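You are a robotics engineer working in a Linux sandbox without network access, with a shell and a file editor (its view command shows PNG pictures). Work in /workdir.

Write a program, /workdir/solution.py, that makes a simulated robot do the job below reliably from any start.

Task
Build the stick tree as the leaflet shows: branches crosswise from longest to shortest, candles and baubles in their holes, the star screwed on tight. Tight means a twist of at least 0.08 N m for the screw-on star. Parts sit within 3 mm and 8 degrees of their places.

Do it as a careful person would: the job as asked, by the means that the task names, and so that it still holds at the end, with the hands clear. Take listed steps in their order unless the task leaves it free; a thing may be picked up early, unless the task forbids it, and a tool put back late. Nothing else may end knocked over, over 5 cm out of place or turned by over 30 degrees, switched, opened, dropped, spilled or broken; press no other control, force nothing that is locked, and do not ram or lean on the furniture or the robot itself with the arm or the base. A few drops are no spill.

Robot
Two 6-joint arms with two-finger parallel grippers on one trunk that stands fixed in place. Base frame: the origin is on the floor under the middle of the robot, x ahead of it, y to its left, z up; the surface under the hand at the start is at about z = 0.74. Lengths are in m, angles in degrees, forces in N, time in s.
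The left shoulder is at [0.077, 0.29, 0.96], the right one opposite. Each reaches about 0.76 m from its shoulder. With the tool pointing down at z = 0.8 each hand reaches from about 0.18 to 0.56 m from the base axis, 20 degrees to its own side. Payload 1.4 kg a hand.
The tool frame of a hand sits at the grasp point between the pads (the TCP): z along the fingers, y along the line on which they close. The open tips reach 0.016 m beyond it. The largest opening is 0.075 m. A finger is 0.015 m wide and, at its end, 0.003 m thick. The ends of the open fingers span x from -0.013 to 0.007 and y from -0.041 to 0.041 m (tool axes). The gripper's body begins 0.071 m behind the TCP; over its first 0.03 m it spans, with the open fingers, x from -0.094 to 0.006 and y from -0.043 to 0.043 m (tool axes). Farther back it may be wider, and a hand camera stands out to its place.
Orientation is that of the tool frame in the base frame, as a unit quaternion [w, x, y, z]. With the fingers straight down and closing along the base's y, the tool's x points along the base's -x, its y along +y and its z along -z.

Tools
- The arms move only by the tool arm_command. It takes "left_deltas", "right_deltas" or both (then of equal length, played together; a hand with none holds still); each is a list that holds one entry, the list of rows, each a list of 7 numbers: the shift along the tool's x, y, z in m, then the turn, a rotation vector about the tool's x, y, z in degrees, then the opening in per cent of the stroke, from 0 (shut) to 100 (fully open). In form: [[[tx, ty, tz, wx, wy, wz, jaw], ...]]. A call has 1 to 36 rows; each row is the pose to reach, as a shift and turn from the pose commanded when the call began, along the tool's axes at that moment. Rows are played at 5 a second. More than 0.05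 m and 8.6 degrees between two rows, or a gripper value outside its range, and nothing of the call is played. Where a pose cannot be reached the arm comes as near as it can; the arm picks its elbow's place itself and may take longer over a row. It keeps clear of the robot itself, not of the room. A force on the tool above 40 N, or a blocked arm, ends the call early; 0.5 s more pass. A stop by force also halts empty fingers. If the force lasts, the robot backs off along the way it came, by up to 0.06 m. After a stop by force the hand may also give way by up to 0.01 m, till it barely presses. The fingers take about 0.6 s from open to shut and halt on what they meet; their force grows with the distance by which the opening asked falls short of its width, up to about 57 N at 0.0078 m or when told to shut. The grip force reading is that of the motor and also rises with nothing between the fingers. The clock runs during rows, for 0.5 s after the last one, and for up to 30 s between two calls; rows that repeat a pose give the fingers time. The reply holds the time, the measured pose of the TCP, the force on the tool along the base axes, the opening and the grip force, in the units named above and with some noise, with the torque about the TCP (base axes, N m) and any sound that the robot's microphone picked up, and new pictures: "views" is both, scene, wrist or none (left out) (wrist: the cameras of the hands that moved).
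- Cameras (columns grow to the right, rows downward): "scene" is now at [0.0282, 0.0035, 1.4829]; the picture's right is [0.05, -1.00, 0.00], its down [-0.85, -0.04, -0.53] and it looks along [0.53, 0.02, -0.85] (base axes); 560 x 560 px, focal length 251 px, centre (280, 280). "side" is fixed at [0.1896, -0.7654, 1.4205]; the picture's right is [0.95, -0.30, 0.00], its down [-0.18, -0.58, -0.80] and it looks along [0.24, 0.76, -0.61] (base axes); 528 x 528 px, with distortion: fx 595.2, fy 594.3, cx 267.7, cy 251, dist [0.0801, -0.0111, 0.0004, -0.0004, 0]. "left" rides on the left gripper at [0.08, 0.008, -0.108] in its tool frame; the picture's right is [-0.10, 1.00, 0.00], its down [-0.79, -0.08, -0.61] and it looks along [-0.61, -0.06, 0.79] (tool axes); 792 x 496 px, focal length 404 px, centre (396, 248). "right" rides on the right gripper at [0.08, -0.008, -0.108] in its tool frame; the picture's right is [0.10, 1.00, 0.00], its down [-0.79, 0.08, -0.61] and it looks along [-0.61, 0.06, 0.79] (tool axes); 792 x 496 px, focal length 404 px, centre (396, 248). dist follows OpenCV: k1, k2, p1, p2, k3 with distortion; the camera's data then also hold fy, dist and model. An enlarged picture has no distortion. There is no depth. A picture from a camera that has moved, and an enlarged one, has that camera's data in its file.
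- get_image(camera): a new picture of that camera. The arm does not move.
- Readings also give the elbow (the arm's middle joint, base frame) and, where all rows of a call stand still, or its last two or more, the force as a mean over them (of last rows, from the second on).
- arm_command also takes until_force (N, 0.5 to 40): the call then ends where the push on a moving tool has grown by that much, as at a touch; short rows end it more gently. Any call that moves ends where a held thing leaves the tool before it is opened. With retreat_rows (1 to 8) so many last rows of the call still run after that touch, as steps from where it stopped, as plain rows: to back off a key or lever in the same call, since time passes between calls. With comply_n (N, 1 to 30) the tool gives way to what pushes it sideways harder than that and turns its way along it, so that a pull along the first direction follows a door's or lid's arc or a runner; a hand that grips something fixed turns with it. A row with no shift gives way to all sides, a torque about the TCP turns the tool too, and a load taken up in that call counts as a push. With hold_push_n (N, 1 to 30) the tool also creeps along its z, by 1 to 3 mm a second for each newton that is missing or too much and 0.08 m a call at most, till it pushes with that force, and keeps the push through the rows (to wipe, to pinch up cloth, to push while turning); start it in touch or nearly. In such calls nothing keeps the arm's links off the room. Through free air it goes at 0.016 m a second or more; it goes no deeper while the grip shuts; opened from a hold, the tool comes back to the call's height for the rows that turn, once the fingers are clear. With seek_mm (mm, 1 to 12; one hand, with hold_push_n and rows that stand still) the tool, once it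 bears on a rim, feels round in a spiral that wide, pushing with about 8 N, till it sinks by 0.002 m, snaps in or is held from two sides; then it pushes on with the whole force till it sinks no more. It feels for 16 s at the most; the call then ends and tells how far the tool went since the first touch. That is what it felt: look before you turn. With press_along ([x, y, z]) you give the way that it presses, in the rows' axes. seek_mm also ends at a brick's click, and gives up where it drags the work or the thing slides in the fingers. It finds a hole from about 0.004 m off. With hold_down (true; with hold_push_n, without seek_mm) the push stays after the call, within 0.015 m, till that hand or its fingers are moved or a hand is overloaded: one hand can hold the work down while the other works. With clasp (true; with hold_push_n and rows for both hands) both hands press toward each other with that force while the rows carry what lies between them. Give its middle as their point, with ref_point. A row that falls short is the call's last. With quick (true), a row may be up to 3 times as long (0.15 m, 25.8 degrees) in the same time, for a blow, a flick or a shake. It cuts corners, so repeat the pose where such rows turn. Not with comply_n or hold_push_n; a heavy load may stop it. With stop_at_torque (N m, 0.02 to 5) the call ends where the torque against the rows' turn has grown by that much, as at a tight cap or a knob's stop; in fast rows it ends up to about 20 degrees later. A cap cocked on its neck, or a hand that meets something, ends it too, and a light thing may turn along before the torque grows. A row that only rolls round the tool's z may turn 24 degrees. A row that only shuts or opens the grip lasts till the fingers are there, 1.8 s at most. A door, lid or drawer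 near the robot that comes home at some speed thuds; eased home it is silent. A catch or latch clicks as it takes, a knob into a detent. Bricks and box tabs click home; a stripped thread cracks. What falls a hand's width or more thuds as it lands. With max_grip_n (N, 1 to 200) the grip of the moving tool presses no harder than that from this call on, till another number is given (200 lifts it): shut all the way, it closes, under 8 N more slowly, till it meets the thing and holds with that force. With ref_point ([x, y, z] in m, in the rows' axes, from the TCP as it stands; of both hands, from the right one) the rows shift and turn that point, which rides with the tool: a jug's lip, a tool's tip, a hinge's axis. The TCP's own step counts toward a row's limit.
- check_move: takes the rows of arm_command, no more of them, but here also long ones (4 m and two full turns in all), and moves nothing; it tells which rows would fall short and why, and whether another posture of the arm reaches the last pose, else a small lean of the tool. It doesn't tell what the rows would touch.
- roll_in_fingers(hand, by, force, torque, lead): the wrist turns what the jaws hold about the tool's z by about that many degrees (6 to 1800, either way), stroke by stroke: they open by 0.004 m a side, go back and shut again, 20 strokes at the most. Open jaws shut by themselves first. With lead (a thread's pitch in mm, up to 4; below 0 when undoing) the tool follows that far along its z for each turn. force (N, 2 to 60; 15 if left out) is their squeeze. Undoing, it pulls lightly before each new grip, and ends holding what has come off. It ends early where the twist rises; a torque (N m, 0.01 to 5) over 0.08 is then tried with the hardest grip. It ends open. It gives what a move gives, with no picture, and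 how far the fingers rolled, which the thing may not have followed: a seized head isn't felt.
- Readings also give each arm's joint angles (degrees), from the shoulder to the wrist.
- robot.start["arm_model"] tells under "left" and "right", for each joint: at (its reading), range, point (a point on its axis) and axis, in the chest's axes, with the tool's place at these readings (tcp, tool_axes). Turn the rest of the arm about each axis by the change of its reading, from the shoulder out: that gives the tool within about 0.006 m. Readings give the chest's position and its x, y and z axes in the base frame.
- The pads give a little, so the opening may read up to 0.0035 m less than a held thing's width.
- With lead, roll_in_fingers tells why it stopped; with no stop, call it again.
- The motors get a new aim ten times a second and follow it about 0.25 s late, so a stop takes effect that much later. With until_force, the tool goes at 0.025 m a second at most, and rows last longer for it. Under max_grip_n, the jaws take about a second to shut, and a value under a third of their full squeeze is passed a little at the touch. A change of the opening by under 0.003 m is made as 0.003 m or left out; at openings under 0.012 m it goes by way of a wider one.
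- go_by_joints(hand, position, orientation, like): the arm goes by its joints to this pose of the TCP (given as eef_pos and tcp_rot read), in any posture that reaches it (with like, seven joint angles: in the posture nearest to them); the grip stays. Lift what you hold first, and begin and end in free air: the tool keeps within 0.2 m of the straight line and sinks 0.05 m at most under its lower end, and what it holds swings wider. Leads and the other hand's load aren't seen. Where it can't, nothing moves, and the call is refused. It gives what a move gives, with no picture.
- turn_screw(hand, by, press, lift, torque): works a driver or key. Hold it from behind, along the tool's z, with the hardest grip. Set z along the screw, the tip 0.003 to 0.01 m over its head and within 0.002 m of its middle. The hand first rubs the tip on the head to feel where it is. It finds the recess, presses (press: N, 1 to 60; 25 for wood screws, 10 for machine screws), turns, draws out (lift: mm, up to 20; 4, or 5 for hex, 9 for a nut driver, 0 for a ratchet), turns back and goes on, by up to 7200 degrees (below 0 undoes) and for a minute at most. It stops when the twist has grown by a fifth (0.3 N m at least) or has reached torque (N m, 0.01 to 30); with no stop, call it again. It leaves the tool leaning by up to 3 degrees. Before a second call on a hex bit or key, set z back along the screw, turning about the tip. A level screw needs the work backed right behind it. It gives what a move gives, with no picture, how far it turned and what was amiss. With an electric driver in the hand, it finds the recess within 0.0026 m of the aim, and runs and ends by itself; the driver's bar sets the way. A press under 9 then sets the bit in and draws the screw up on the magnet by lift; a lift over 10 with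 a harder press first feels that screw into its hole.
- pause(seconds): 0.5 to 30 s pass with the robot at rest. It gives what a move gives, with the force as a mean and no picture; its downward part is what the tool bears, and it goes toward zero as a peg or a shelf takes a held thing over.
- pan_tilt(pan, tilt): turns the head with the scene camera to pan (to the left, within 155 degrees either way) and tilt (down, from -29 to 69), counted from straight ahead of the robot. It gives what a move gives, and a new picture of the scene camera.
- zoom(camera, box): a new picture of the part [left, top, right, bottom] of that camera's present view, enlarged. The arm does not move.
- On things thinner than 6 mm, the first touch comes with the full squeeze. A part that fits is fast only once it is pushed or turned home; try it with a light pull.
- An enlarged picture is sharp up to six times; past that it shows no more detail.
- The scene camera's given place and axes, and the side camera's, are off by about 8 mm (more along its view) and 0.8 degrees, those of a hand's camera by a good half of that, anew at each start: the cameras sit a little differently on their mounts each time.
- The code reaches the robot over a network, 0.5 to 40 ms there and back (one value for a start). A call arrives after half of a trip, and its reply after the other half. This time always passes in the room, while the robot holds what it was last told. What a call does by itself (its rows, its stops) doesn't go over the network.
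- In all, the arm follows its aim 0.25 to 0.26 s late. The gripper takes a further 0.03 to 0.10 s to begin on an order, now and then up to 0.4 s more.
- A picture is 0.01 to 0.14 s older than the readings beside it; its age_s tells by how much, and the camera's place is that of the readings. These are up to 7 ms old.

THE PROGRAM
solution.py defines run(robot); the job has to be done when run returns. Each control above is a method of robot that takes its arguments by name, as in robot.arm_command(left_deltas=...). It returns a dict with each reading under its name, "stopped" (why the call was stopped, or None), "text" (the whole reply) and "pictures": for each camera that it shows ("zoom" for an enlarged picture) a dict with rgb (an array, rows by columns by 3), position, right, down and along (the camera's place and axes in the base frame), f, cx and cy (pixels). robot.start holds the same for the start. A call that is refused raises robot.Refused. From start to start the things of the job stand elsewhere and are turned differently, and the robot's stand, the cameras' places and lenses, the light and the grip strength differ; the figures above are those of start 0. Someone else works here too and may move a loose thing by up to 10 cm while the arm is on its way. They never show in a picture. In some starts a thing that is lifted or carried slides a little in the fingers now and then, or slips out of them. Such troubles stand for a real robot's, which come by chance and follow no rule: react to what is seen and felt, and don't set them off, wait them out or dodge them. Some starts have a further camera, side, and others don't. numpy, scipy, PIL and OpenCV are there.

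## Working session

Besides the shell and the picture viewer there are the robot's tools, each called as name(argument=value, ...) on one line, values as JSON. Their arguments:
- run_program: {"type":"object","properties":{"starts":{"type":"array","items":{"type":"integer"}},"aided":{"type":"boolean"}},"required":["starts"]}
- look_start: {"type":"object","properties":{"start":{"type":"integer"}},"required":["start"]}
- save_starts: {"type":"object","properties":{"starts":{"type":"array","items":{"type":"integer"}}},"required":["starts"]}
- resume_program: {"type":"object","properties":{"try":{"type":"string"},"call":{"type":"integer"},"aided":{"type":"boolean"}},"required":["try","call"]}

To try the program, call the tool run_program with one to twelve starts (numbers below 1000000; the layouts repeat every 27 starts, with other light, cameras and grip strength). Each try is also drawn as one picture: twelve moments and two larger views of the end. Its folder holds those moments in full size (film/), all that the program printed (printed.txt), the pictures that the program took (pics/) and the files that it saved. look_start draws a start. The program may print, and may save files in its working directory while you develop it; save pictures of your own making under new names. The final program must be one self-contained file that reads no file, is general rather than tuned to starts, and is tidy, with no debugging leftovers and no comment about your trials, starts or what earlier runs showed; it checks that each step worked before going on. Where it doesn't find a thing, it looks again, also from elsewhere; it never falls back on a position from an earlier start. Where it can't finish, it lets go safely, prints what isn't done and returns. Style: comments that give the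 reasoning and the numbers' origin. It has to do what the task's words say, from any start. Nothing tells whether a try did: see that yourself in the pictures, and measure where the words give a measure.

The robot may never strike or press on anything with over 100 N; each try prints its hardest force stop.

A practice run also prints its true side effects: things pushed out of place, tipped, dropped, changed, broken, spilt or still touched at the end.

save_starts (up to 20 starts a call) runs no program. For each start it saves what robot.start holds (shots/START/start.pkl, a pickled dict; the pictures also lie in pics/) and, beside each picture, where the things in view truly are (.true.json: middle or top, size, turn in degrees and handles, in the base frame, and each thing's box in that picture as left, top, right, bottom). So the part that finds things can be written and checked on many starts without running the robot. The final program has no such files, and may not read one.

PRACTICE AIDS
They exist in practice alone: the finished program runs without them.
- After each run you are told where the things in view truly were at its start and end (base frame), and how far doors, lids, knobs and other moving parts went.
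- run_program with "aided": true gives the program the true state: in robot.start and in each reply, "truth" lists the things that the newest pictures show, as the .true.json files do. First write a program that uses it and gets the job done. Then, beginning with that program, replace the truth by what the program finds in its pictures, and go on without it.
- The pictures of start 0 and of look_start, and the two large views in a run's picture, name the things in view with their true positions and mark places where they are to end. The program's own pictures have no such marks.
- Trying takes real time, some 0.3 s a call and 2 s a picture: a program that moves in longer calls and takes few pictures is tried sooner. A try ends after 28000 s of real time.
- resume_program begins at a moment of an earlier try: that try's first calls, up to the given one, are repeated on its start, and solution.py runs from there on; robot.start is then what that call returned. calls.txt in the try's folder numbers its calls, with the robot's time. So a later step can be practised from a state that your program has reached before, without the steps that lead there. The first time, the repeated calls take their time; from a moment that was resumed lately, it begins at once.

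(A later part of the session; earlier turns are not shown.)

```bash
cd /workdir && cat src/handle.py
```

```text
# ---------------------------------------------------------------- taking parts up and setting them down

LIFT = 0.033  # clears all that lies on the table, and keeps a branch below the tree's lowest
ORNAMENTS = ("candle", "bauble")


def hole_spot(name, T, solids):
    """A hole in which an ornament ends at pose T. It is let go a little higher, and slides down the rest."""
    return Spot(name, [T @ pose(None, h * UP) for h in (0.003, 0.007)], 0.018, solids, True)


def first(results):
    return next(filter(None, results), None)


def lies(thing):
    return thing.name in ORNAMENTS and thing.T[2, 2] < 0.8


class Handler(Scout):
    """Moves single parts."""

    def solids(self, but=(), more=()):
        """For each hand, what it has to keep off while the other is parked."""
        things = self.bench.things(but) + self.bench.room + list(more)
        return {hand: Solids(things, self.other(arm).beads(self.other(arm).solve(PARKED[OTHER[hand]])))
                for hand, arm in self.arms.items()}

    def touched(self):
        """The tree may have shifted."""
        self.bench.foot.doubt = SLID
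        for thing in self.bench.built:
            thing.doubt = TOUCHED

    def where_it_lies(self, thing, but=(), more=()):
        """The spot for taking a part. A branch that lies aslant on the board's edge may be taken as if it lay flatter."""
        roll = math.degrees(math.atan2(thing.T[2, 1], thing.T[2, 2])) if thing.name.startswith("branch") else 0
        lift = LIFT + (0.012 if thing.name == "rod" else 0)
        rolls = np.linspace(0, -wrap(roll, 90), 1 + int(abs(wrap(roll, 90)) / 8))
        return Spot(thing.name, [thing.T @ pose(rot([np.radians(a), 0, 0])) for a in rolls], lift,
                    self.solids([thing, *but], more))

    def see_close(self, arm, thing):
        """Measure a part that a hand is about to take; someone may have moved it."""
        before = thing.T
        self.look([arm])
        DEV.say('pick', thing.name, 'score %.2f seen %d' % (thing.score, thing.seen), 'moved %.4f %.1f' % gap(thing.T, before), 'up %.2f' % thing.T[2, 2])
        if thing.score <= 0.65:
            self.bench.loose.remove(thing)
            raise Trouble(f"the {thing.name} is not where it was")
        return abs(apply(thing.T, thing.shape.beads[:, :3]) - apply(before, thing.shape.beads[:, :3])).max()

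    def pick(self, thing, reach):
        arm, hold = reach.arm, reach.hold
        self.park(self.other(arm))
        for _ in range(3):
            thing.T = min((thing.T @ turn for turn in twins(thing.name)), key=lambda T: gap(T, reach.T)[1])
            thing.doubt, grasp = FOUND, inv(thing.T) @ reach.T @ hold.T
            self.travel(arm, arm.solve(stand_off(thing.T @ grasp)), reach.opening)
            if self.see_close(arm, thing) < 0.004:
                break
            reach = self.where_it_lies(thing).cheapest(arm, hold, MEASURED)
            if reach is None:
                raise Trouble(f"the {thing.name} lies otherwise than it seemed")
        else:
            raise Trouble(f"the {thing.name} does not keep still")
        self.line(arm, stand_off(thing.T @ grasp, 0.018), 0.008)
        self.see_close(arm, thing)
        self.line(arm, stand_off(thing.T @ grasp, 0.005), 0.008)
        miss = self.settle(arm, thing.T @ grasp, (0, 0, 0.008), (0.0015,) * 3, away=way_out(thing.T @ grasp))
        DEV.say('at grip', (miss * 1000).round(1), 'opening', arm.opening, 'asked', arm.jaw)
        self.bench.loose.remove(thing)
        thing.found_from, thing.votes = None, 0.0
        if np.linalg.norm(miss) > 0.005:
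            raise Trouble(f"the fingers do not get round the {thing.name}")
        self.set_jaw(arm, hold.width + 0.002, hold.width - 0.002, 0, 0)
        DEV.say('gripped', arm.opening, hold.width)
        if not 0.8 < (arm.opening + 0.001) / hold.width < 1.25:
            self.set_jaw(arm, reach.opening, reach.opening)
            raise Trouble(f"the fingers missed the {thing.name}")
        # The pads draw the part to the middle between them, and square it unless it catches on its edges.
        square = hold.T if arm.opening < hold.width + 0.0005 else grasp
        arm.held, arm.grip = thing, shifted(inv(square), (inv(arm.tool()) @ thing.T @ grasp)[:3, 3] * (1, 0, 1))
        self.line(arm, shifted(arm.tool(), reach.lift * UP), 0.007)
        self.look([arm])
        DEV.say('lifted %.2f' % thing.score, thing.seen, 'grip off', (difference(arm.grip, inv(hold.T)) * 1000).round(1))

    def present_hold(self, arm):
        back = inv(arm.grip)
        return Hold(back[:3, :3], back[:3, 3], np.zeros(3), arm.opening + 0.001, 0)  # the pads give a millimetre

    def carry(self, arm, spot):
        """Bring what a hand holds over a spot, and return the Reach there. The part may slide on the way, so
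        it arrives well above the spot if there is room, and is measured again."""
        for _ in range(3):
            reach, grip = spot.cheapest(arm, self.present_hold(arm), MEASURED), arm.grip
            if reach is None:
                break
            above = [arm.solve(shifted(reach.T, (reach.lift + h) * UP) @ inv(grip)) for h in (0.023, 0.013, 0.006, 0)]
            self.travel(arm, next((q for q in above if arm.room(q) > 2 and self.obstacles(arm).gap(arm.beads(q)) > 0.006), above[-1]))
            self.look([arm])
            far, turn = gap(grip, arm.grip)
            DEV.say('carried', arm.held.name, 'score %.2f' % arm.held.score, 'slid %.4f %.1f' % (far, turn), 'cost %.1f' % reach.cost, 'play', reach.play)
            if far < 0.004 and turn < 4:
                return reach
        raise Trouble(f"the {arm.held.name} sits badly in the fingers")

    def let_go(self, reach):
        arm = reach.arm
        thing, arm.held = arm.held, None
        self.set_jaw(arm, reach.hold.width - 0.002, reach.opening, reach.opening)
        self.line(arm, stand_off(arm.tool()), 0.008)
        return thing

    def watch(self, arm, tools, points):
        """Bring the other hand's camera to where it sees the points from another side, clear of an arm that is
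        to pass through the poses `tools`. Returns the hands that see."""
        watcher, way = self.other(arm), [arm.solve(T) for T in tools] + [arm.q]
        carried = arm.carried(min(FULL_OPENING, arm.opening + 0.016))
        swept = np.vstack([arm.beads(q, carried) for q in way if q is not None]) + (0, 0, 0, 0.008)
        across = tools[0][:3, 1]
        q = self.viewpoint(watcher, points, lambda sight: 0.2 * (0.3 + abs(unit(sight) @ across)) / np.linalg.norm(sight), swept)
        if q is None:
            return [arm]
        self.travel(watcher, q, FULL_OPENING)
        return [arm, watcher]

    def line_up(self, arm, want, within, eyes, carrier):
        """Bring what a hand holds to the pose that the function `want` gives, which goes by the part `carrier`."""
        for attempt in range(7):
            self.look(*eyes)
            miss = difference(want(), arm.held.T)
            DEV.say('line up', arm.held.name, 'score %.2f %d on %.2f %d' % (arm.held.score, arm.held.seen, carrier.score, carrier.seen), (miss[:3] * 1000).round(2), np.degrees(miss[3:]).round(1))
            if min(arm.held.score, carrier.score) < 0.5:
                raise Trouble(f"the {arm.held.name} or the {carrier.name} is not where it should be")
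            if (abs(miss[:3]) < within).all() and np.linalg.norm(miss[3:]) < 0.03:
                return
            goal = want() @ inv(arm.held.T) @ arm.tool()
            if np.linalg.norm(miss[:3]) > 0.005 or np.linalg.norm(miss[3:]) > 0.03:
                self.line(arm, goal, 0.006)
            self.settle(arm, goal, arm.grip[:3, 3], np.multiply(within, 0.8), 3)

    def stick_in(self, arm, spot, carrier, local, depth=STEM_LENGTH):
        """Set a stem into a hole, or the star's sleeve over its stud, and keep hold of it. `local` is the part's
        pose there in the frame of the part `carrier`. Returns the Reach, and the eyes that watch."""
        thing, from_seat = arm.held, inv(carrier.T @ local)
        reach = self.carry(arm, spot)
        turn, release = pose(rot_z(heading((from_seat @ reach.T)[:3, 0]))), (from_seat @ reach.T)[2, 3]

        def over(height):
            return carrier.T @ local @ pose(None, height * UP) @ turn

        eyes = self.watch(arm, reach.tools(), [over(h)[:3, 3] for h in (0.014, 0.02, 0.033)]), None
        for attempt in range(8):
            # The chamfer finds the hole from 1.3 mm off. In one short step from there it has no time to stray.
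            self.line_up(arm, lambda: over(depth + 0.0035), (0.0006, 0.0006, 0.0015), eyes, carrier)
            self.line(arm, over(depth - 0.0045) @ inv(arm.grip), free=False)
            self.touched()
            self.look(*eyes)
            tip = (inv(over(0)) @ thing.T)[:3, 3]
            DEV.say('tip', (tip * 1000).round(1), 'scores %.2f %.2f' % (thing.score, carrier.score), 'carrier', (carrier.T[2, :2] * 1000).round(), heading(carrier.T[:, 0]))
            if min(thing.score, carrier.score) > 0.5 and tip[2] < depth - 0.002 and np.linalg.norm(tip[:2]) < 0.0016:
                break
            self.line(arm, shifted(arm.tool(), 0.011 * UP), 0.006, free=False)
            self.touched()
        else:
            raise Trouble(f"the {thing.name} does not find its hole")
        self.line(arm, over(release) @ inv(arm.grip), 0.004, free=False)
        self.touched()
        return reach, eyes

    def free_poses(self, thing):
        """Poses in which a part could rest clear of the others, each with the rack in whose hole it would stand,
        or None on the board or the table."""
        bench = self.bench
        near = Solids(bench.loose + bench.room[1:])
        for rack, T in bench.rack_holes() if thing.name in ORNAMENTS else ():
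            if near.gap(moved_beads(T, thing.shape.beads)) > 0.012:
                yield T, rack
        near = Solids([t for t in bench.things([thing]) if t.name != "board"])
        for attempt in range(6000):
            R, height = (np.eye(3), 0.0) if thing.name == "bauble" and attempt % 2 else resting(thing.name)
            p = np.array([self.rng.uniform(0.22, 0.58), self.rng.uniform(-0.38, 0.38), 0])
            T = pose(rot_z(self.rng.uniform(0, 360)) @ R)
            T[:3, 3] = p + (bench.floor(p) + height) * UP - T[:3, :3] @ thing.shape.bounds[0] * (1, 1, 0)
            beads = moved_beads(T, thing.shape.beads)
            x, y, _ = apply(inv(bench.frame), beads[:, :3]).T
            if -0.15 < x.min() and x.max() < 0.13 and abs(y).max() < 0.4 and near.gap(beads) > (0.025 if attempt < 1500 else 0.012):
                yield T, None

    def resting_spot(self, thing, T, rack):
        solids = self.solids([thing])
        if rack:
            return hole_spot(thing.name, T, solids)
        return Spot(thing.name, [shifted(T, h * UP) for h in (0, 0.003)], LIFT, solids)

    def put_down(self, arm, T, rack):
        """Leave what a hand holds at one of its free poses."""
        thing, spot = arm.held, self.resting_spot(arm.held, T, rack)
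        if rack:
            reach, _ = self.stick_in(arm, spot, rack, inv(rack.T) @ T)
        else:
            reach = self.carry(arm, spot)
            self.line(arm, shifted(reach.T, 0.006 * UP) @ inv(arm.grip), 0.008)
            self.line(arm, shifted(reach.T, -0.002 * UP) @ inv(arm.grip), 0.003, free=False)
        self.let_go(reach)
        thing.T, thing.doubt = pose(reach.T[:3, :3], T[:3, 3]), SEATED if rack else FOUND
        thing.found_from = arm.camera().p if thing.name == "bauble" and not rack else None
        self.bench.loose.append(thing)
        self.look([arm])
        DEV.say('put down', thing.name, 'score %.2f' % thing.score, 'off %.4f %.1f' % gap(thing.T, reach.T), 'rack' if rack else '')

    def plan_shift(self, thing, goals, but=(), more=(), anyhow=False):
        """The part, a Reach at it, and a free pose for it from where one hold will bring it to one of the spots `goals`,
        once the things `but` are gone and `more` have come. With `anyhow` the pose need not be such a one."""
        arms, here, found = self.arms.values(), self.where_it_lies(thing), []
        if best_move(arms, here) is None:
            return None
        goals = [(goal, best[0] + 5) for goal in goals if (best := best_move(arms, goal))]
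        for T, rack in itertools.islice(self.free_poses(thing), 150):
            now = best_move(arms, here, self.resting_spot(thing, T, rack))
            there = now and self.where_it_lies(part(thing.name, T), [thing, *but], more)
            later = now and first(best_move(arms, goal, there, limit=limit) for goal, limit in goals)
            if later or now and anyhow:
                # An ornament is safest in a hole, and much easier to set into the tree if it stands than if it lies.
                extra = 10 * (rack is None) + 10 * (T[2, 2] < 0.8)
                found.append((now[0] + (later[0] if later else 100) + extra, now[1], T, rack))
                if sum(cost < 100 for cost, *_ in found) == 4:
                    break
        return (thing, *min(found, key=lambda f: f[0])[1:]) if found else None

    def shift(self, thing, take, T, rack):
        DEV.say('shift', thing.name, take.arm.hand, thing.p.round(3), T[:3, 3].round(3), 'rack' if rack else '')
        self.pick(thing, take)
        self.put_down(take.arm, T, rack)

    def draw_back(self, arm):
        """Get a hand clear of what it may touch: straight up with a part, and else back along the fingers."""
        solids = self.obstacles(arm)
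        if arm.held:
            beads = moved_beads(arm.tool() @ arm.grip, arm.held.shape.beads)
            height = next((h for h in np.arange(0, 0.2, 0.005) if solids.gap(beads + (0, 0, h, 0)) > 0.005), 0)
            if height:
                self.line(arm, shifted(arm.tool(), (height + 0.005) * UP), 0.006, free=False)
        elif gap(arm.tool(), PARKED[arm.hand])[0] > 0.04:
            if arm.jaw < arm.opening - 0.002:
                self.set_jaw(arm, *3 * [arm.opening + 0.008], max_grip_n=200)
            q = arm.solve(stand_off(arm.tool()))
            if arm.room(q) > 0 and solids.gap(arm.beads(q)) > min(0.015, solids.gap(arm.beads())):
                self.line(arm, arm.tool(q), 0.008, free=False)

    def empty_hands(self):
        for arm in self.arms.values():
            self.draw_back(arm)
        for arm in self.arms.values():
            if arm.held:
                self.park(self.other(arm))
                self.look([arm])
                for T, rack in itertools.islice(self.free_poses(arm.held), 300):
                    if self.resting_spot(arm.held, T, rack).cheapest(arm, self.present_hold(arm), 0.75 * MEASURED):
                        self.put_down(arm, T, rack)
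                        break
                else:
                    raise Trouble(f"there is no place for the {arm.held.name}")
```

```bash
cd /workdir && cat src/job.py; cat src/xa.py; cat src/devlog.py
```

```text
# ---------------------------------------------------------------- the job

SWING = 90  # the hand turns the star this far at a time; its tips and its faces take turns between the pads


class Seat:
    """A part's place in the tree: `local` in the frame of the part that carries it, reached from `depth` above."""

    def __init__(self, name, local, depth, on=None):
        self.name, self.local, self.depth, self.on, self.thing = name, local, depth, on, None

    def upright(self, foot):
        """Its pose in a tree with no play in its holes."""
        return (self.on.upright(foot) if self.on else foot.T) @ self.local

    def pose(self, foot):
        """Its pose on the part that carries it. Pictures hardly tell how the rod leans once the branches hide it."""
        return self.on.thing.T @ self.local if self.on and self.on.on and self.on.thing else self.upright(foot)


def leaflet():
    """The seats in the leaflet's order. Of the ornaments those at the back come first, while there is most room."""
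    rod = Seat("rod", pose(None, (0, 0, SOCKET_TOP - SOCKET_DEPTH)), SOCKET_DEPTH)
    branches = []
    for level in range(len(BRANCH_LENGTHS)):
        under = SOCKET_DEPTH + level * BRANCH_HEIGHT
        branches.append(Seat(f"branch {level + 1}", pose(rot_z(0 if level % 2 else 90), (0, 0, under + BRANCH_HEIGHT / 2)),
                             ROD_LENGTH - under, rod))
    ornaments = [Seat(ORNAMENT_ON[level], pose(None, (end * (BRANCH_LENGTHS[level] / 2 - HOLE_FROM_END), 0,
                                                      BRANCH_HEIGHT / 2 - STEM_LENGTH)), STEM_LENGTH, branches[level])
                 for level in (1, 0, 5, 4) for end in (1, -1)]
    star = Seat("star", pose(None, (0, 0, BRANCH_HEIGHT / 2 + STAR_SEAT)), branches[-1].depth - BRANCH_HEIGHT - STAR_SEAT, branches[-1])
    return [rod, *branches, *ornaments, star]


def facing(T, like):
    """The turn of T by a multiple of 90 degrees about its z that comes nearest to the pose `like`."""
    return pose(rot_z(90 * round(heading(T[:3, :3].T @ like[:3, 0]) / 90)))


def eased(start, end):
    """Angles from start to end, 6 degrees apart on the average, that set off and stop gently."""
    n = 1 + int(abs(end - start) / 6) + 2 * (abs(end - start) > 15)
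    return start + (end - start) * (1 - np.cos(np.linspace(0, np.pi, n + 1)[1:])) / 2


class Job(Handler):

    def __init__(self, robot):
        super().__init__(robot)
        self.seats, self.tight = leaflet(), False
        self.safe = {}  # the poses at which parts were found to stay within reach

    def empty_seats(self, name=None):
        return [seat for seat in self.seats if seat.thing is None and name in (None, seat.name)]

    def touched(self):
        """Pictures hardly tell how the rod is turned, but its socket keeps it square; ornaments go with their branches."""
        super().touched()
        for seat in self.seats:
            if seat.thing and seat.name == "rod":
                seat.thing.T = seat.thing.T @ pose(rot_z(heading(seat.thing.T[:3, :3].T @ self.bench.foot.T[:3, 0])))
            elif seat.thing and seat.name in ORNAMENTS:
                seat.thing.T = seat.pose(self.bench.foot)

    def spot_of(self, seat, solids):
        T = seat.pose(self.bench.foot)
        if seat.name in ORNAMENTS:
            return hole_spot(seat.name, T, solids)
        if seat.name == "star":
            return Spot(seat.name, [shifted(T, (seat.depth - SLEEVE_SLIDE - 0.001) * UP)], 0.016, solids, True, SWING)
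        return Spot(seat.name, [T], seat.depth + 0.012, solids, True)

    # ---- getting hold of the next part

    def outlook(self, thing):
        """The loose parts that will be gone when a part's turn comes, and the parts of the tree that will have come."""
        empty = self.empty_seats()
        before = empty[:[seat.name for seat in empty].index(thing.name)]
        names = [seat.name for seat in before] + [thing.name]
        return ([t for t in self.bench.loose if t.name in names],
                [part(seat.name, seat.upright(self.bench.foot)) for seat in before])

    def make_room(self):
        """Move the parts away that the growing tree would put out of reach, while they can still be taken."""
        arms = self.arms.values()
        for thing in list(self.bench.loose):
            if thing in self.safe and gap(thing.T, self.safe[thing])[0] < 0.006 or thing not in self.bench.loose:
                continue
            gone, come = self.outlook(thing)
            later = best_move(arms, self.where_it_lies(thing, gone, come))
            if come and (later is None or later[0] > 4.5 and best_move(arms, self.where_it_lies(thing), limit=later[0] - 2)):
                goals = [self.spot_of(seat, self.solids(gone, come)) for seat in self.empty_seats(thing.name)[-2:]]
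                plan = self.plan_shift(thing, goals, gone, come)
                DEV.say('endangered', thing.name, thing.p.round(3), bool(plan))
                if plan is None:
                    continue
                self.shift(*plan)
            self.safe[thing] = thing.T

    def plan_move(self, things, seats):
        """The thing that is easiest to bring to the first seat that any of them can be brought to: that thing,
        a Reach at it and the seat; or None."""
        spots = [self.where_it_lies(thing) for thing in things]
        for seat in seats if things else ():
            goal = self.spot_of(seat, self.solids([t for t in things if t in self.bench.loose]))
            moves = [(move, t) for t, spot in zip(things, spots) if (move := best_move(self.arms.values(), goal, spot))]
            if moves:
                (cost, place, take), thing = min(moves, key=lambda m: m[0][0])
                DEV.say('fetch', seat.name, self.seats.index(seat), take.arm.hand, 'cost %.1f' % cost, 'play', take.play, place.play, 'hold', (take.hold.T[:3, 3] * 1000).round(), take.hold.T[:3, 2].round(2))
                return thing, take, seat

    def fetch(self, seats):
        """Pick up a part in a hold that serves at one of the seats, and return the arm and that seat.

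        Ornaments that lie go first, as few seats suit them. The hole at the back may call for a level hand,
        which can take an ornament only out of another hole of the tree. Else the part is laid down afresh."""
        name = seats[0].name
        for _ in range(6):
            loose = [t for t in self.bench.loose if t.name == name]
            lying = [t for t in loose if lies(t)]
            lenders = {seat.thing: seat for seat in self.seats[self.seats.index(seats[0]):] if seat.name == name and seat.thing}
            goals = [self.spot_of(seat, self.solids(loose)) for seat in seats]
            move = self.plan_move(lying, seats)
            shift = None if move else first(self.plan_shift(t, goals) for t in lying)
            if not shift:
                move = move or self.plan_move(loose, seats[:1]) or self.plan_move(list(lenders), seats[:1]) or self.plan_move(loose, seats[1:])
            if move:
                thing, take, seat = move
                if thing in lenders:
                    self.vacate(lenders[thing])
                    self.bench.loose.append(thing)
                self.pick(thing, take)
                return take.arm, seat
            self.shift(*(shift or first(self.plan_shift(t, goals, anyhow=anyhow) for anyhow in (False, True) for t in loose)
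                         or self.plan_clearing(loose)))
        raise Trouble(f"the {name} stays out of reach")

    def plan_clearing(self, things):
        """A part that is in the way of taking one of the things, and how to shift it."""
        for thing, other in itertools.product(things, self.bench.loose):
            near = other is not thing and Solids([other]).gap(moved_beads(thing.T, thing.shape.beads)) < 0.1
            if near and best_move(self.arms.values(), self.where_it_lies(thing, [other])):
                if shift := self.plan_shift(other, [], anyhow=True):
                    return shift
        raise Trouble(f"there is no way to take the {things[0].name}")

    # ---- setting it into the tree

    def thread_on(self, arm, seat):
        """Lower the rod into its socket, or a branch over the rod. Returns the Reach, and the eyes that watch."""
        foot, rod = self.bench.foot, self.seats[0]
        reach = self.carry(arm, self.spot_of(seat, self.solids()))
        turn = facing(seat.upright(foot), reach.T)
        entered = seat.depth - (ROD_LENGTH - ROD_SHAFT)

        def over(height):
            """A branch meets the rod where that leans to, and draws it upright on the way down."""
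            lean = apply(rod.thing.T, ROD_NECK * UP) - apply(rod.upright(foot), ROD_NECK * UP) if seat.on else 0
            share = np.clip(1 - (entered - height) / min(entered, 0.036), 0, 1)
            return shifted(seat.upright(foot), share * lean * np.array([1, 1, 0]) + height * UP) @ turn

        mouth = over(seat.depth)[:3, 3] - (BRANCH_HEIGHT / 2 * UP if seat.on else 0)
        eyes = self.watch(arm, reach.tools(), [mouth + h * UP for h in (-0.02 if seat.on else 0.002, 0.01, 0.035)]), mouth
        steps = [seat.depth - 0.007, seat.depth - 0.019]
        steps += list(np.linspace(steps[-1], -0.002, 2 + int(steps[-1] / 0.045))[1:])
        for attempt in range(4):
            self.line_up(arm, lambda: over(seat.depth + 0.006), (0.0012, 0.0012, 0.003), eyes, rod.thing or foot)
            for height in steps:
                goal = over(height) @ inv(arm.grip)
                self.line(arm, goal, 0.005 if height > entered - 0.01 else 0.008, free=False)
                DEV.say('lowered to %.3f' % height, (difference(arm.tool(), goal) * 1000).round(1))
                if arm.tool()[2, 3] - goal[2, 3] > 0.0045 - min(height, 0):
                    break
            else:
                return reach, eyes
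            DEV.say('JAM')
            self.line(arm, over(seat.depth + 0.012) @ inv(arm.grip), 0.008, free=False)
            self.touched()
        raise Trouble(f"the {seat.name} jams")

    def fill(self, seats):
        """Bring a part into one of these seats, and see that it sits there."""
        arm, seat = self.fetch(seats)
        thing = arm.held
        if seat.name in ORNAMENTS or seat.name == "star":
            reach, eyes = self.stick_in(arm, self.spot_of(seat, self.solids()), seat.on.thing, seat.local, seat.depth)
        else:
            reach, eyes = self.thread_on(arm, seat)
        T = seat.pose(self.bench.foot)
        if seat.name == "star":  # a quarter turn starts the thread before the fingers leave it
            tool = arm.tool()
            self.glide(arm, [arm.solve(turned(tool, np.radians(a) * UP, T[:3, 3])) for a in eased(0, -SWING)], free=False)
            T = arm.tool() @ arm.grip
        self.take_in(seat, thing, T)
        self.let_go(reach)
        self.look(*eyes)
        DEV.say('left', seat.name, '%.2f %d' % (thing.score, thing.seen), (difference(thing.T, seat.pose(self.bench.foot)) * 1000).round(1), 'foot', (difference(self.bench.foot.T, self.bench.frame) * 1000).round(1))
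        if not (self.sits(seat) or self.confirm(seat)):
            self.vacate(seat)
            raise Trouble(f"the {seat.name} does not sit in its place")

    def take_in(self, seat, thing, T):
        seat.thing, thing.T = thing, T
        self.bench.built.append(thing)
        self.touched()

    def vacate(self, seat):
        self.bench.built.remove(seat.thing)
        seat.thing = None

    def sits(self, seat):
        """Whether the last look showed a seat's part in its place. The star may still be high on its thread."""
        off = inv(seat.pose(self.bench.foot)) @ seat.thing.T
        high = seat.depth - 0.002 if seat.name == "star" and not self.tight else 0.002
        aside = 0.0025 + (0 if seat.name in ORNAMENTS else 0.02 * (seat.thing.p[2] - BOARD_TOP))  # the rod leans in its socket
        return seat.thing.seen >= 12 and seat.thing.score > 0.6 and np.linalg.norm(off[:2, 3]) < aside and off[2, 3] < high and off[2, 2] > 0.99

    def confirm(self, seat):
        """Whether a seat's part shows in its place from one of three sides."""
        middle, sights = apply(seat.thing.T, seat.thing.shape.bounds[0]), []
        points = middle + 0.02 * np.array([(0, 0, 0), (0, 0, 1)])
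        for arm in 2 * sorted(self.arms.values(), key=lambda arm: np.linalg.norm(arm.shoulder - middle)):
            self.park(self.other(arm))
            q = self.viewpoint(arm, points, lambda sight: 0.2 / np.linalg.norm(sight) - max([0] + [unit(sight) @ s for s in sights]), but=[seat.thing])
            if q is not None and len(sights) < 3:
                self.travel(arm, q, FULL_OPENING)
                sights.append(unit(middle - arm.camera().p))
                self.touched()
                self.look([arm])
                DEV.say('confirm', seat.name, '%.2f %d' % (seat.thing.score, seat.thing.seen), (difference(seat.thing.T, seat.pose(self.bench.foot)) * 1000).round(1))
                if self.sits(seat):
                    return True
        return False

    def screw_down(self):
        """Turn the star in strokes till it is tight.

        The wrist's torque reading is mostly friction, but the loose foot is a fine torque wrench: it slips on
        the board at about 0.17 N m, twice what is asked. So the last turns go in small steps, and end when
        the other hand's camera sees the foot begin to turn."""
        seat, foot = self.seats[-1], self.bench.foot
        star = seat.thing

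        def tool(azimuth, lower=0.0):
            """The pads lie at the level pair of tips, and go round the foot's axis, so that they don't drag the tree."""
            R = tool_axes(azimuth, 60)
            return pose(R, (*foot.p[:2], star.p[2] + STAR_TIPS - lower) - R @ (-0.004, 0, 0.006))

        def sweep(arm):
            return [tool(heading(foot.p - arm.shoulder) + a) for a in range(-45, 56, 20)]

        def foot_heading():
            view = View(self.hand_picture(eyes[1]), eyes[1].camera()) if eyes[1:] else self.head_view(corners)
            star_pose = star.T
            if self.bench.find_tree(view.fixed(), self.covers(), 0) < 0.5:
                raise Trouble("the foot is not to be seen")
            star.T = star_pose
            return heading(foot.T[:, 0])

        corners = apply(foot.T, [(0.06 * x, 0.06 * y, 0.022) for x in (-1, 1) for y in (-1, 1)])
        arm = max(self.arms.values(), key=lambda arm: min(arm.room(arm.solve(T)) for T in sweep(arm)) + 5 * (gap(arm.tool(), star.T)[0] < 0.12))
        end, now = heading(foot.p - arm.shoulder) - 45, None
        self.park(self.other(arm))
        heights, torques = [], []
        while not self.tight:
            start = end + 55 + wrap(heading(star.T[:, 0]) - end - 55, SWING)
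            if now is None:
                self.travel(arm, arm.solve(stand_off(tool(start))), FULL_OPENING)
                eyes = self.watch(arm, sweep(arm), corners)
                self.line(arm, tool(start), 0.008)
            else:
                self.glide(arm, [arm.solve(tool(a)) for a in eased(now, start)])
            self.touched()
            star.doubt = ((0.002,) * 3, (2, 2, 6))
            self.look(eyes, None if len(eyes) > 1 else foot.p)
            heights.append((inv(seat.pose(foot)) @ star.T)[2, 3])
            DEV.say('stroke', len(heights), 'height %.2f' % (heights[-1] * 1000), 'score %.2f foot %.2f %d' % (star.score, foot.score, foot.seen), (difference(foot.T, self.bench.frame)[:2] * 1000).round(1), 'yaw %.1f' % heading(foot.T[:, 0]), 'top', ((seat.on.thing.p - foot.p)[:2] * 1000).round(1), 'tq', torques[-1:])
            # With a pitch of 1 mm, eight strokes bring it 2 mm down.
            if min(star.score, foot.score) < 0.5 or len(heights) > 8 and heights[-9] - heights[-1] < 0.0005:
                raise Trouble("the star does not follow its thread")
            self.set_jaw(arm, 0, 0, 0, max_grip_n=8)
            now, step = start, SWING + 10 if heights[-1] > 0.0007 else 10  # a stroke is 0.25 mm, a height good to 0.15
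            before = foot_heading() if step == 10 else None
            while now > end and not self.tight:
                angles = eased(now, max(end, now - step))
                reply = self.glide(arm, [arm.solve(tool(a, 0.0015)) for a in angles], free=False)
                star.T, now = pose(rot_z(angles[-1] - now) @ star.T[:3, :3], star.p), angles[-1]
                torques.append(reply[arm.hand + "_wrist_torque"][2])
                if before is not None:
                    self.tight = wrap(before - foot_heading()) > 3.5
                    step = 3 if torques[-1] > np.median(torques) + 0.05 else step
                    DEV.say('   step', '%.0f' % (now - end), 'tq', torques[-1], 'yaw %.1f' % heading(foot.T[:, 0]), 'op', arm.opening)
            self.set_jaw(arm, *3 * [FULL_OPENING], max_grip_n=200)
        self.line(arm, stand_off(arm.tool()), 0.008)

    # ---- the whole

    def account_for(self, name):
        """Look for parts of a name that are not known to be anywhere. One may have dropped into its seat."""
        for look_further in (self.survey, *[partial(self.try_seat, seat) for seat in self.empty_seats(name)], partial(self.search, name)):
            if name in self.bench.missing(self.wanted()):
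                look_further()

    def try_seat(self, seat):
        DEV.say('try seat', self.seats.index(seat))
        T = self.spot_of(seat, self.solids()).poses[0][0] if seat.name == "star" else seat.pose(self.bench.foot)
        self.take_in(seat, part(seat.name, T), T)
        if not self.confirm(seat):
            self.vacate(seat)

    def inspect(self):
        """See that every part of the finished tree shows in its place. The rod is hidden by then."""
        unseen = self.seats[:0:-1]
        while unseen:
            seat = unseen[0]
            if not self.confirm(seat):
                if seat.name in ORNAMENTS:
                    self.vacate(seat)
                raise Trouble(f"the {seat.name} does not show in its place")
            unseen = [seat for seat in unseen if not self.sits(seat)]

    def next_step(self):
        """Do what is due, and return whether the tree is finished."""
        empty = self.empty_seats()
        if empty:
            name = empty[0].name
            self.account_for(name)
            if not any(t.name == name for t in self.bench.loose) and self.empty_seats(name):
                raise Trouble(f"the {name} is not to be seen")
            self.make_room()
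            if self.empty_seats(name):
                self.fill(self.empty_seats(name))
        elif not self.tight:
            self.screw_down()
        else:
            self.inspect()
            return True
        return False

    def build(self):
        """Go through the steps. After a trouble the hands are emptied and the table is looked over again."""
        troubles = []
        for _ in range(3 * len(self.seats)):
            try:
                if troubles:
                    self.empty_hands()
                    self.survey()
                if self.next_step():
                    return
                DEV.save(self, 'n%d' % len(self.bench.built))
                troubles = []
            except (Trouble, self.robot.Refused) as trouble:
                DEV.say('TROUBLE', trouble)
                troubles.append(trouble)
                if len(troubles) == 8:
                    raise
        raise Trouble("too much went wrong")
def run(robot):
    robot = DEV.log = _Log(robot)
    job = Job(robot)
    try:
        job.wake()
        DEV.save(job, 'awake')
        job.build()
        print('DONE')
    except (Trouble, robot.Refused) as trouble:
        print('FAILED', trouble, [s.name for s in job.empty_seats()])
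    for arm in job.arms.values():
        try: job.park(arm)
        except Trouble as t: print('park', t)
import pickle as _pk, time as _tm
class _Log:
    """Development only: keeps every call and reply."""
    def __init__(s, robot):
        s._r = robot; s.start = robot.start; s.Refused = robot.Refused; s.n = 0
        s.part = 0; s.f = open('log00.pkl', 'wb'); s._w('start', {}, robot.start)
    def _w(s, name, kw, r, wall=0):
        r = dict(r); P = {}
        for c, p in (r.get('pictures') or {}).items():
            p = dict(p); p['jpg'] = cv2.imencode('.jpg', p.pop('rgb'), [cv2.IMWRITE_JPEG_QUALITY, 95, cv2.IMWRITE_JPEG_SAMPLING_FACTOR, cv2.IMWRITE_JPEG_SAMPLING_FACTOR_444])[1].tobytes(); P[c] = p
        r['pictures'] = P; r['wall'] = wall; r['cpu'] = _tm.process_time()
        _pk.dump((s.n, name, kw, r), s.f); s.f.flush()
        if s.f.tell() > 30e6: s.f.close(); s.part += 1; s.f = open('log%02d.pkl' % s.part, 'wb')
    def note(s, tag, **kw):
        _pk.dump((s.n, 'note', dict(kw, tag=tag), {}), s.f); s.f.flush()
    def __getattr__(s, name):
        fn = getattr(s._r, name)
        def call(**kw):
            t = _tm.time(); r = fn(**kw); s.n += 1; s._w(name, kw, r, _tm.time() - t); return r
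        return call
np.set_printoptions(precision=4, suppress=True, linewidth=170)
class _Dev:
    log = None; k = 0; out = None
    def say(s, *a):
        if s.out is None: s.out = open('dev.txt', 'w')
        print('[%d]' % (s.log.n if s.log else 0), *a, file=s.out, flush=True)
    def look(s, rig, views, traces):
        rec = []
        for v in views:
            pts = []
            for t in traces:
                if t.view is v and t.n:
                    uv = v.project(apply(t.thing.T, t.local))[0]; pts.append(np.column_stack([uv, (t.trust > 0.2) & (abs(t.misfit()[0]) < 1.5)]).astype(np.float32))
            rec.append((v.camera.name, np.vstack(pts) if pts else np.zeros((0, 3)), v.camera.T.copy()))
        things = {id(t.thing): t.thing for t in traces if t.n}
        if s.log: s.log.note('look', views=rec, things=[(t.name, t.T.copy(), t.seen, t.score) for t in things.values()])
    def save(s, job, tag):
        def th(t): return None if t is None else (t.name, t.T, t.doubt, {k: v for k, v in t.__dict__.items() if k not in ('shape', 'carrier')})
        A = {h: {k: (th(v) if k == 'held' else v) for k, v in a.__dict__.items()} for h, a in job.arms.items()}
        st = dict(arms=A, frame=job.bench.frame, card=job.bench.room[2].T, foot=th(job.bench.foot), loose=[th(t) for t in job.bench.loose], built=[th(t) for t in job.bench.built], head=th(job.head), lens=job.head_lens, extra=dict(tight=job.tight), seats=[None if x.thing is None else job.bench.built.index(x.thing) for x in job.seats])
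        _pk.dump(st, open('state_%s_%d.pkl' % (tag, s.log.n + s.base), 'wb')); s.say('saved', tag, s.log.n + s.base)
    base = 0
    def load(s, cls, robot, path):
        st = _pk.load(open(path, 'rb')); job = cls.__new__(cls); job.robot = robot; job.rng = np.random.default_rng(2); s.base = int(path.split('_')[-1][:-4])
        def th(x):
            if x is None: return None
            t = Thing(SHAPES.get(x[0]), x[1]); t.__dict__.update(x[3]); return t
        job.arms = {}
        for h, d in st['arms'].items():
            a = Arm.__new__(Arm); a.__dict__.update(d); a.held = th(d['held']); job.arms[h] = a
        job.bench = Bench(st['frame']); job.bench.room.append(leaflet_card(st.get('card', st['frame'] @ pose(None, (0.2, 0.2, -0.009))))); job.bench.foot = th(st['foot']); job.bench.loose = [th(t) for t in st['loose']]; job.bench.built = [th(t) for t in st['built']]
        job.head = th(st['head']); job.head_lens = st['lens']; job.seats = leaflet(); job.safe = {}; job.tight = st["extra"].get("tight", False)
        for x, i in zip(job.seats, st.get('seats', range(len(job.bench.built)))): x.thing = None if i is None else job.bench.built[i]
        return job
DEV = _Dev()
```

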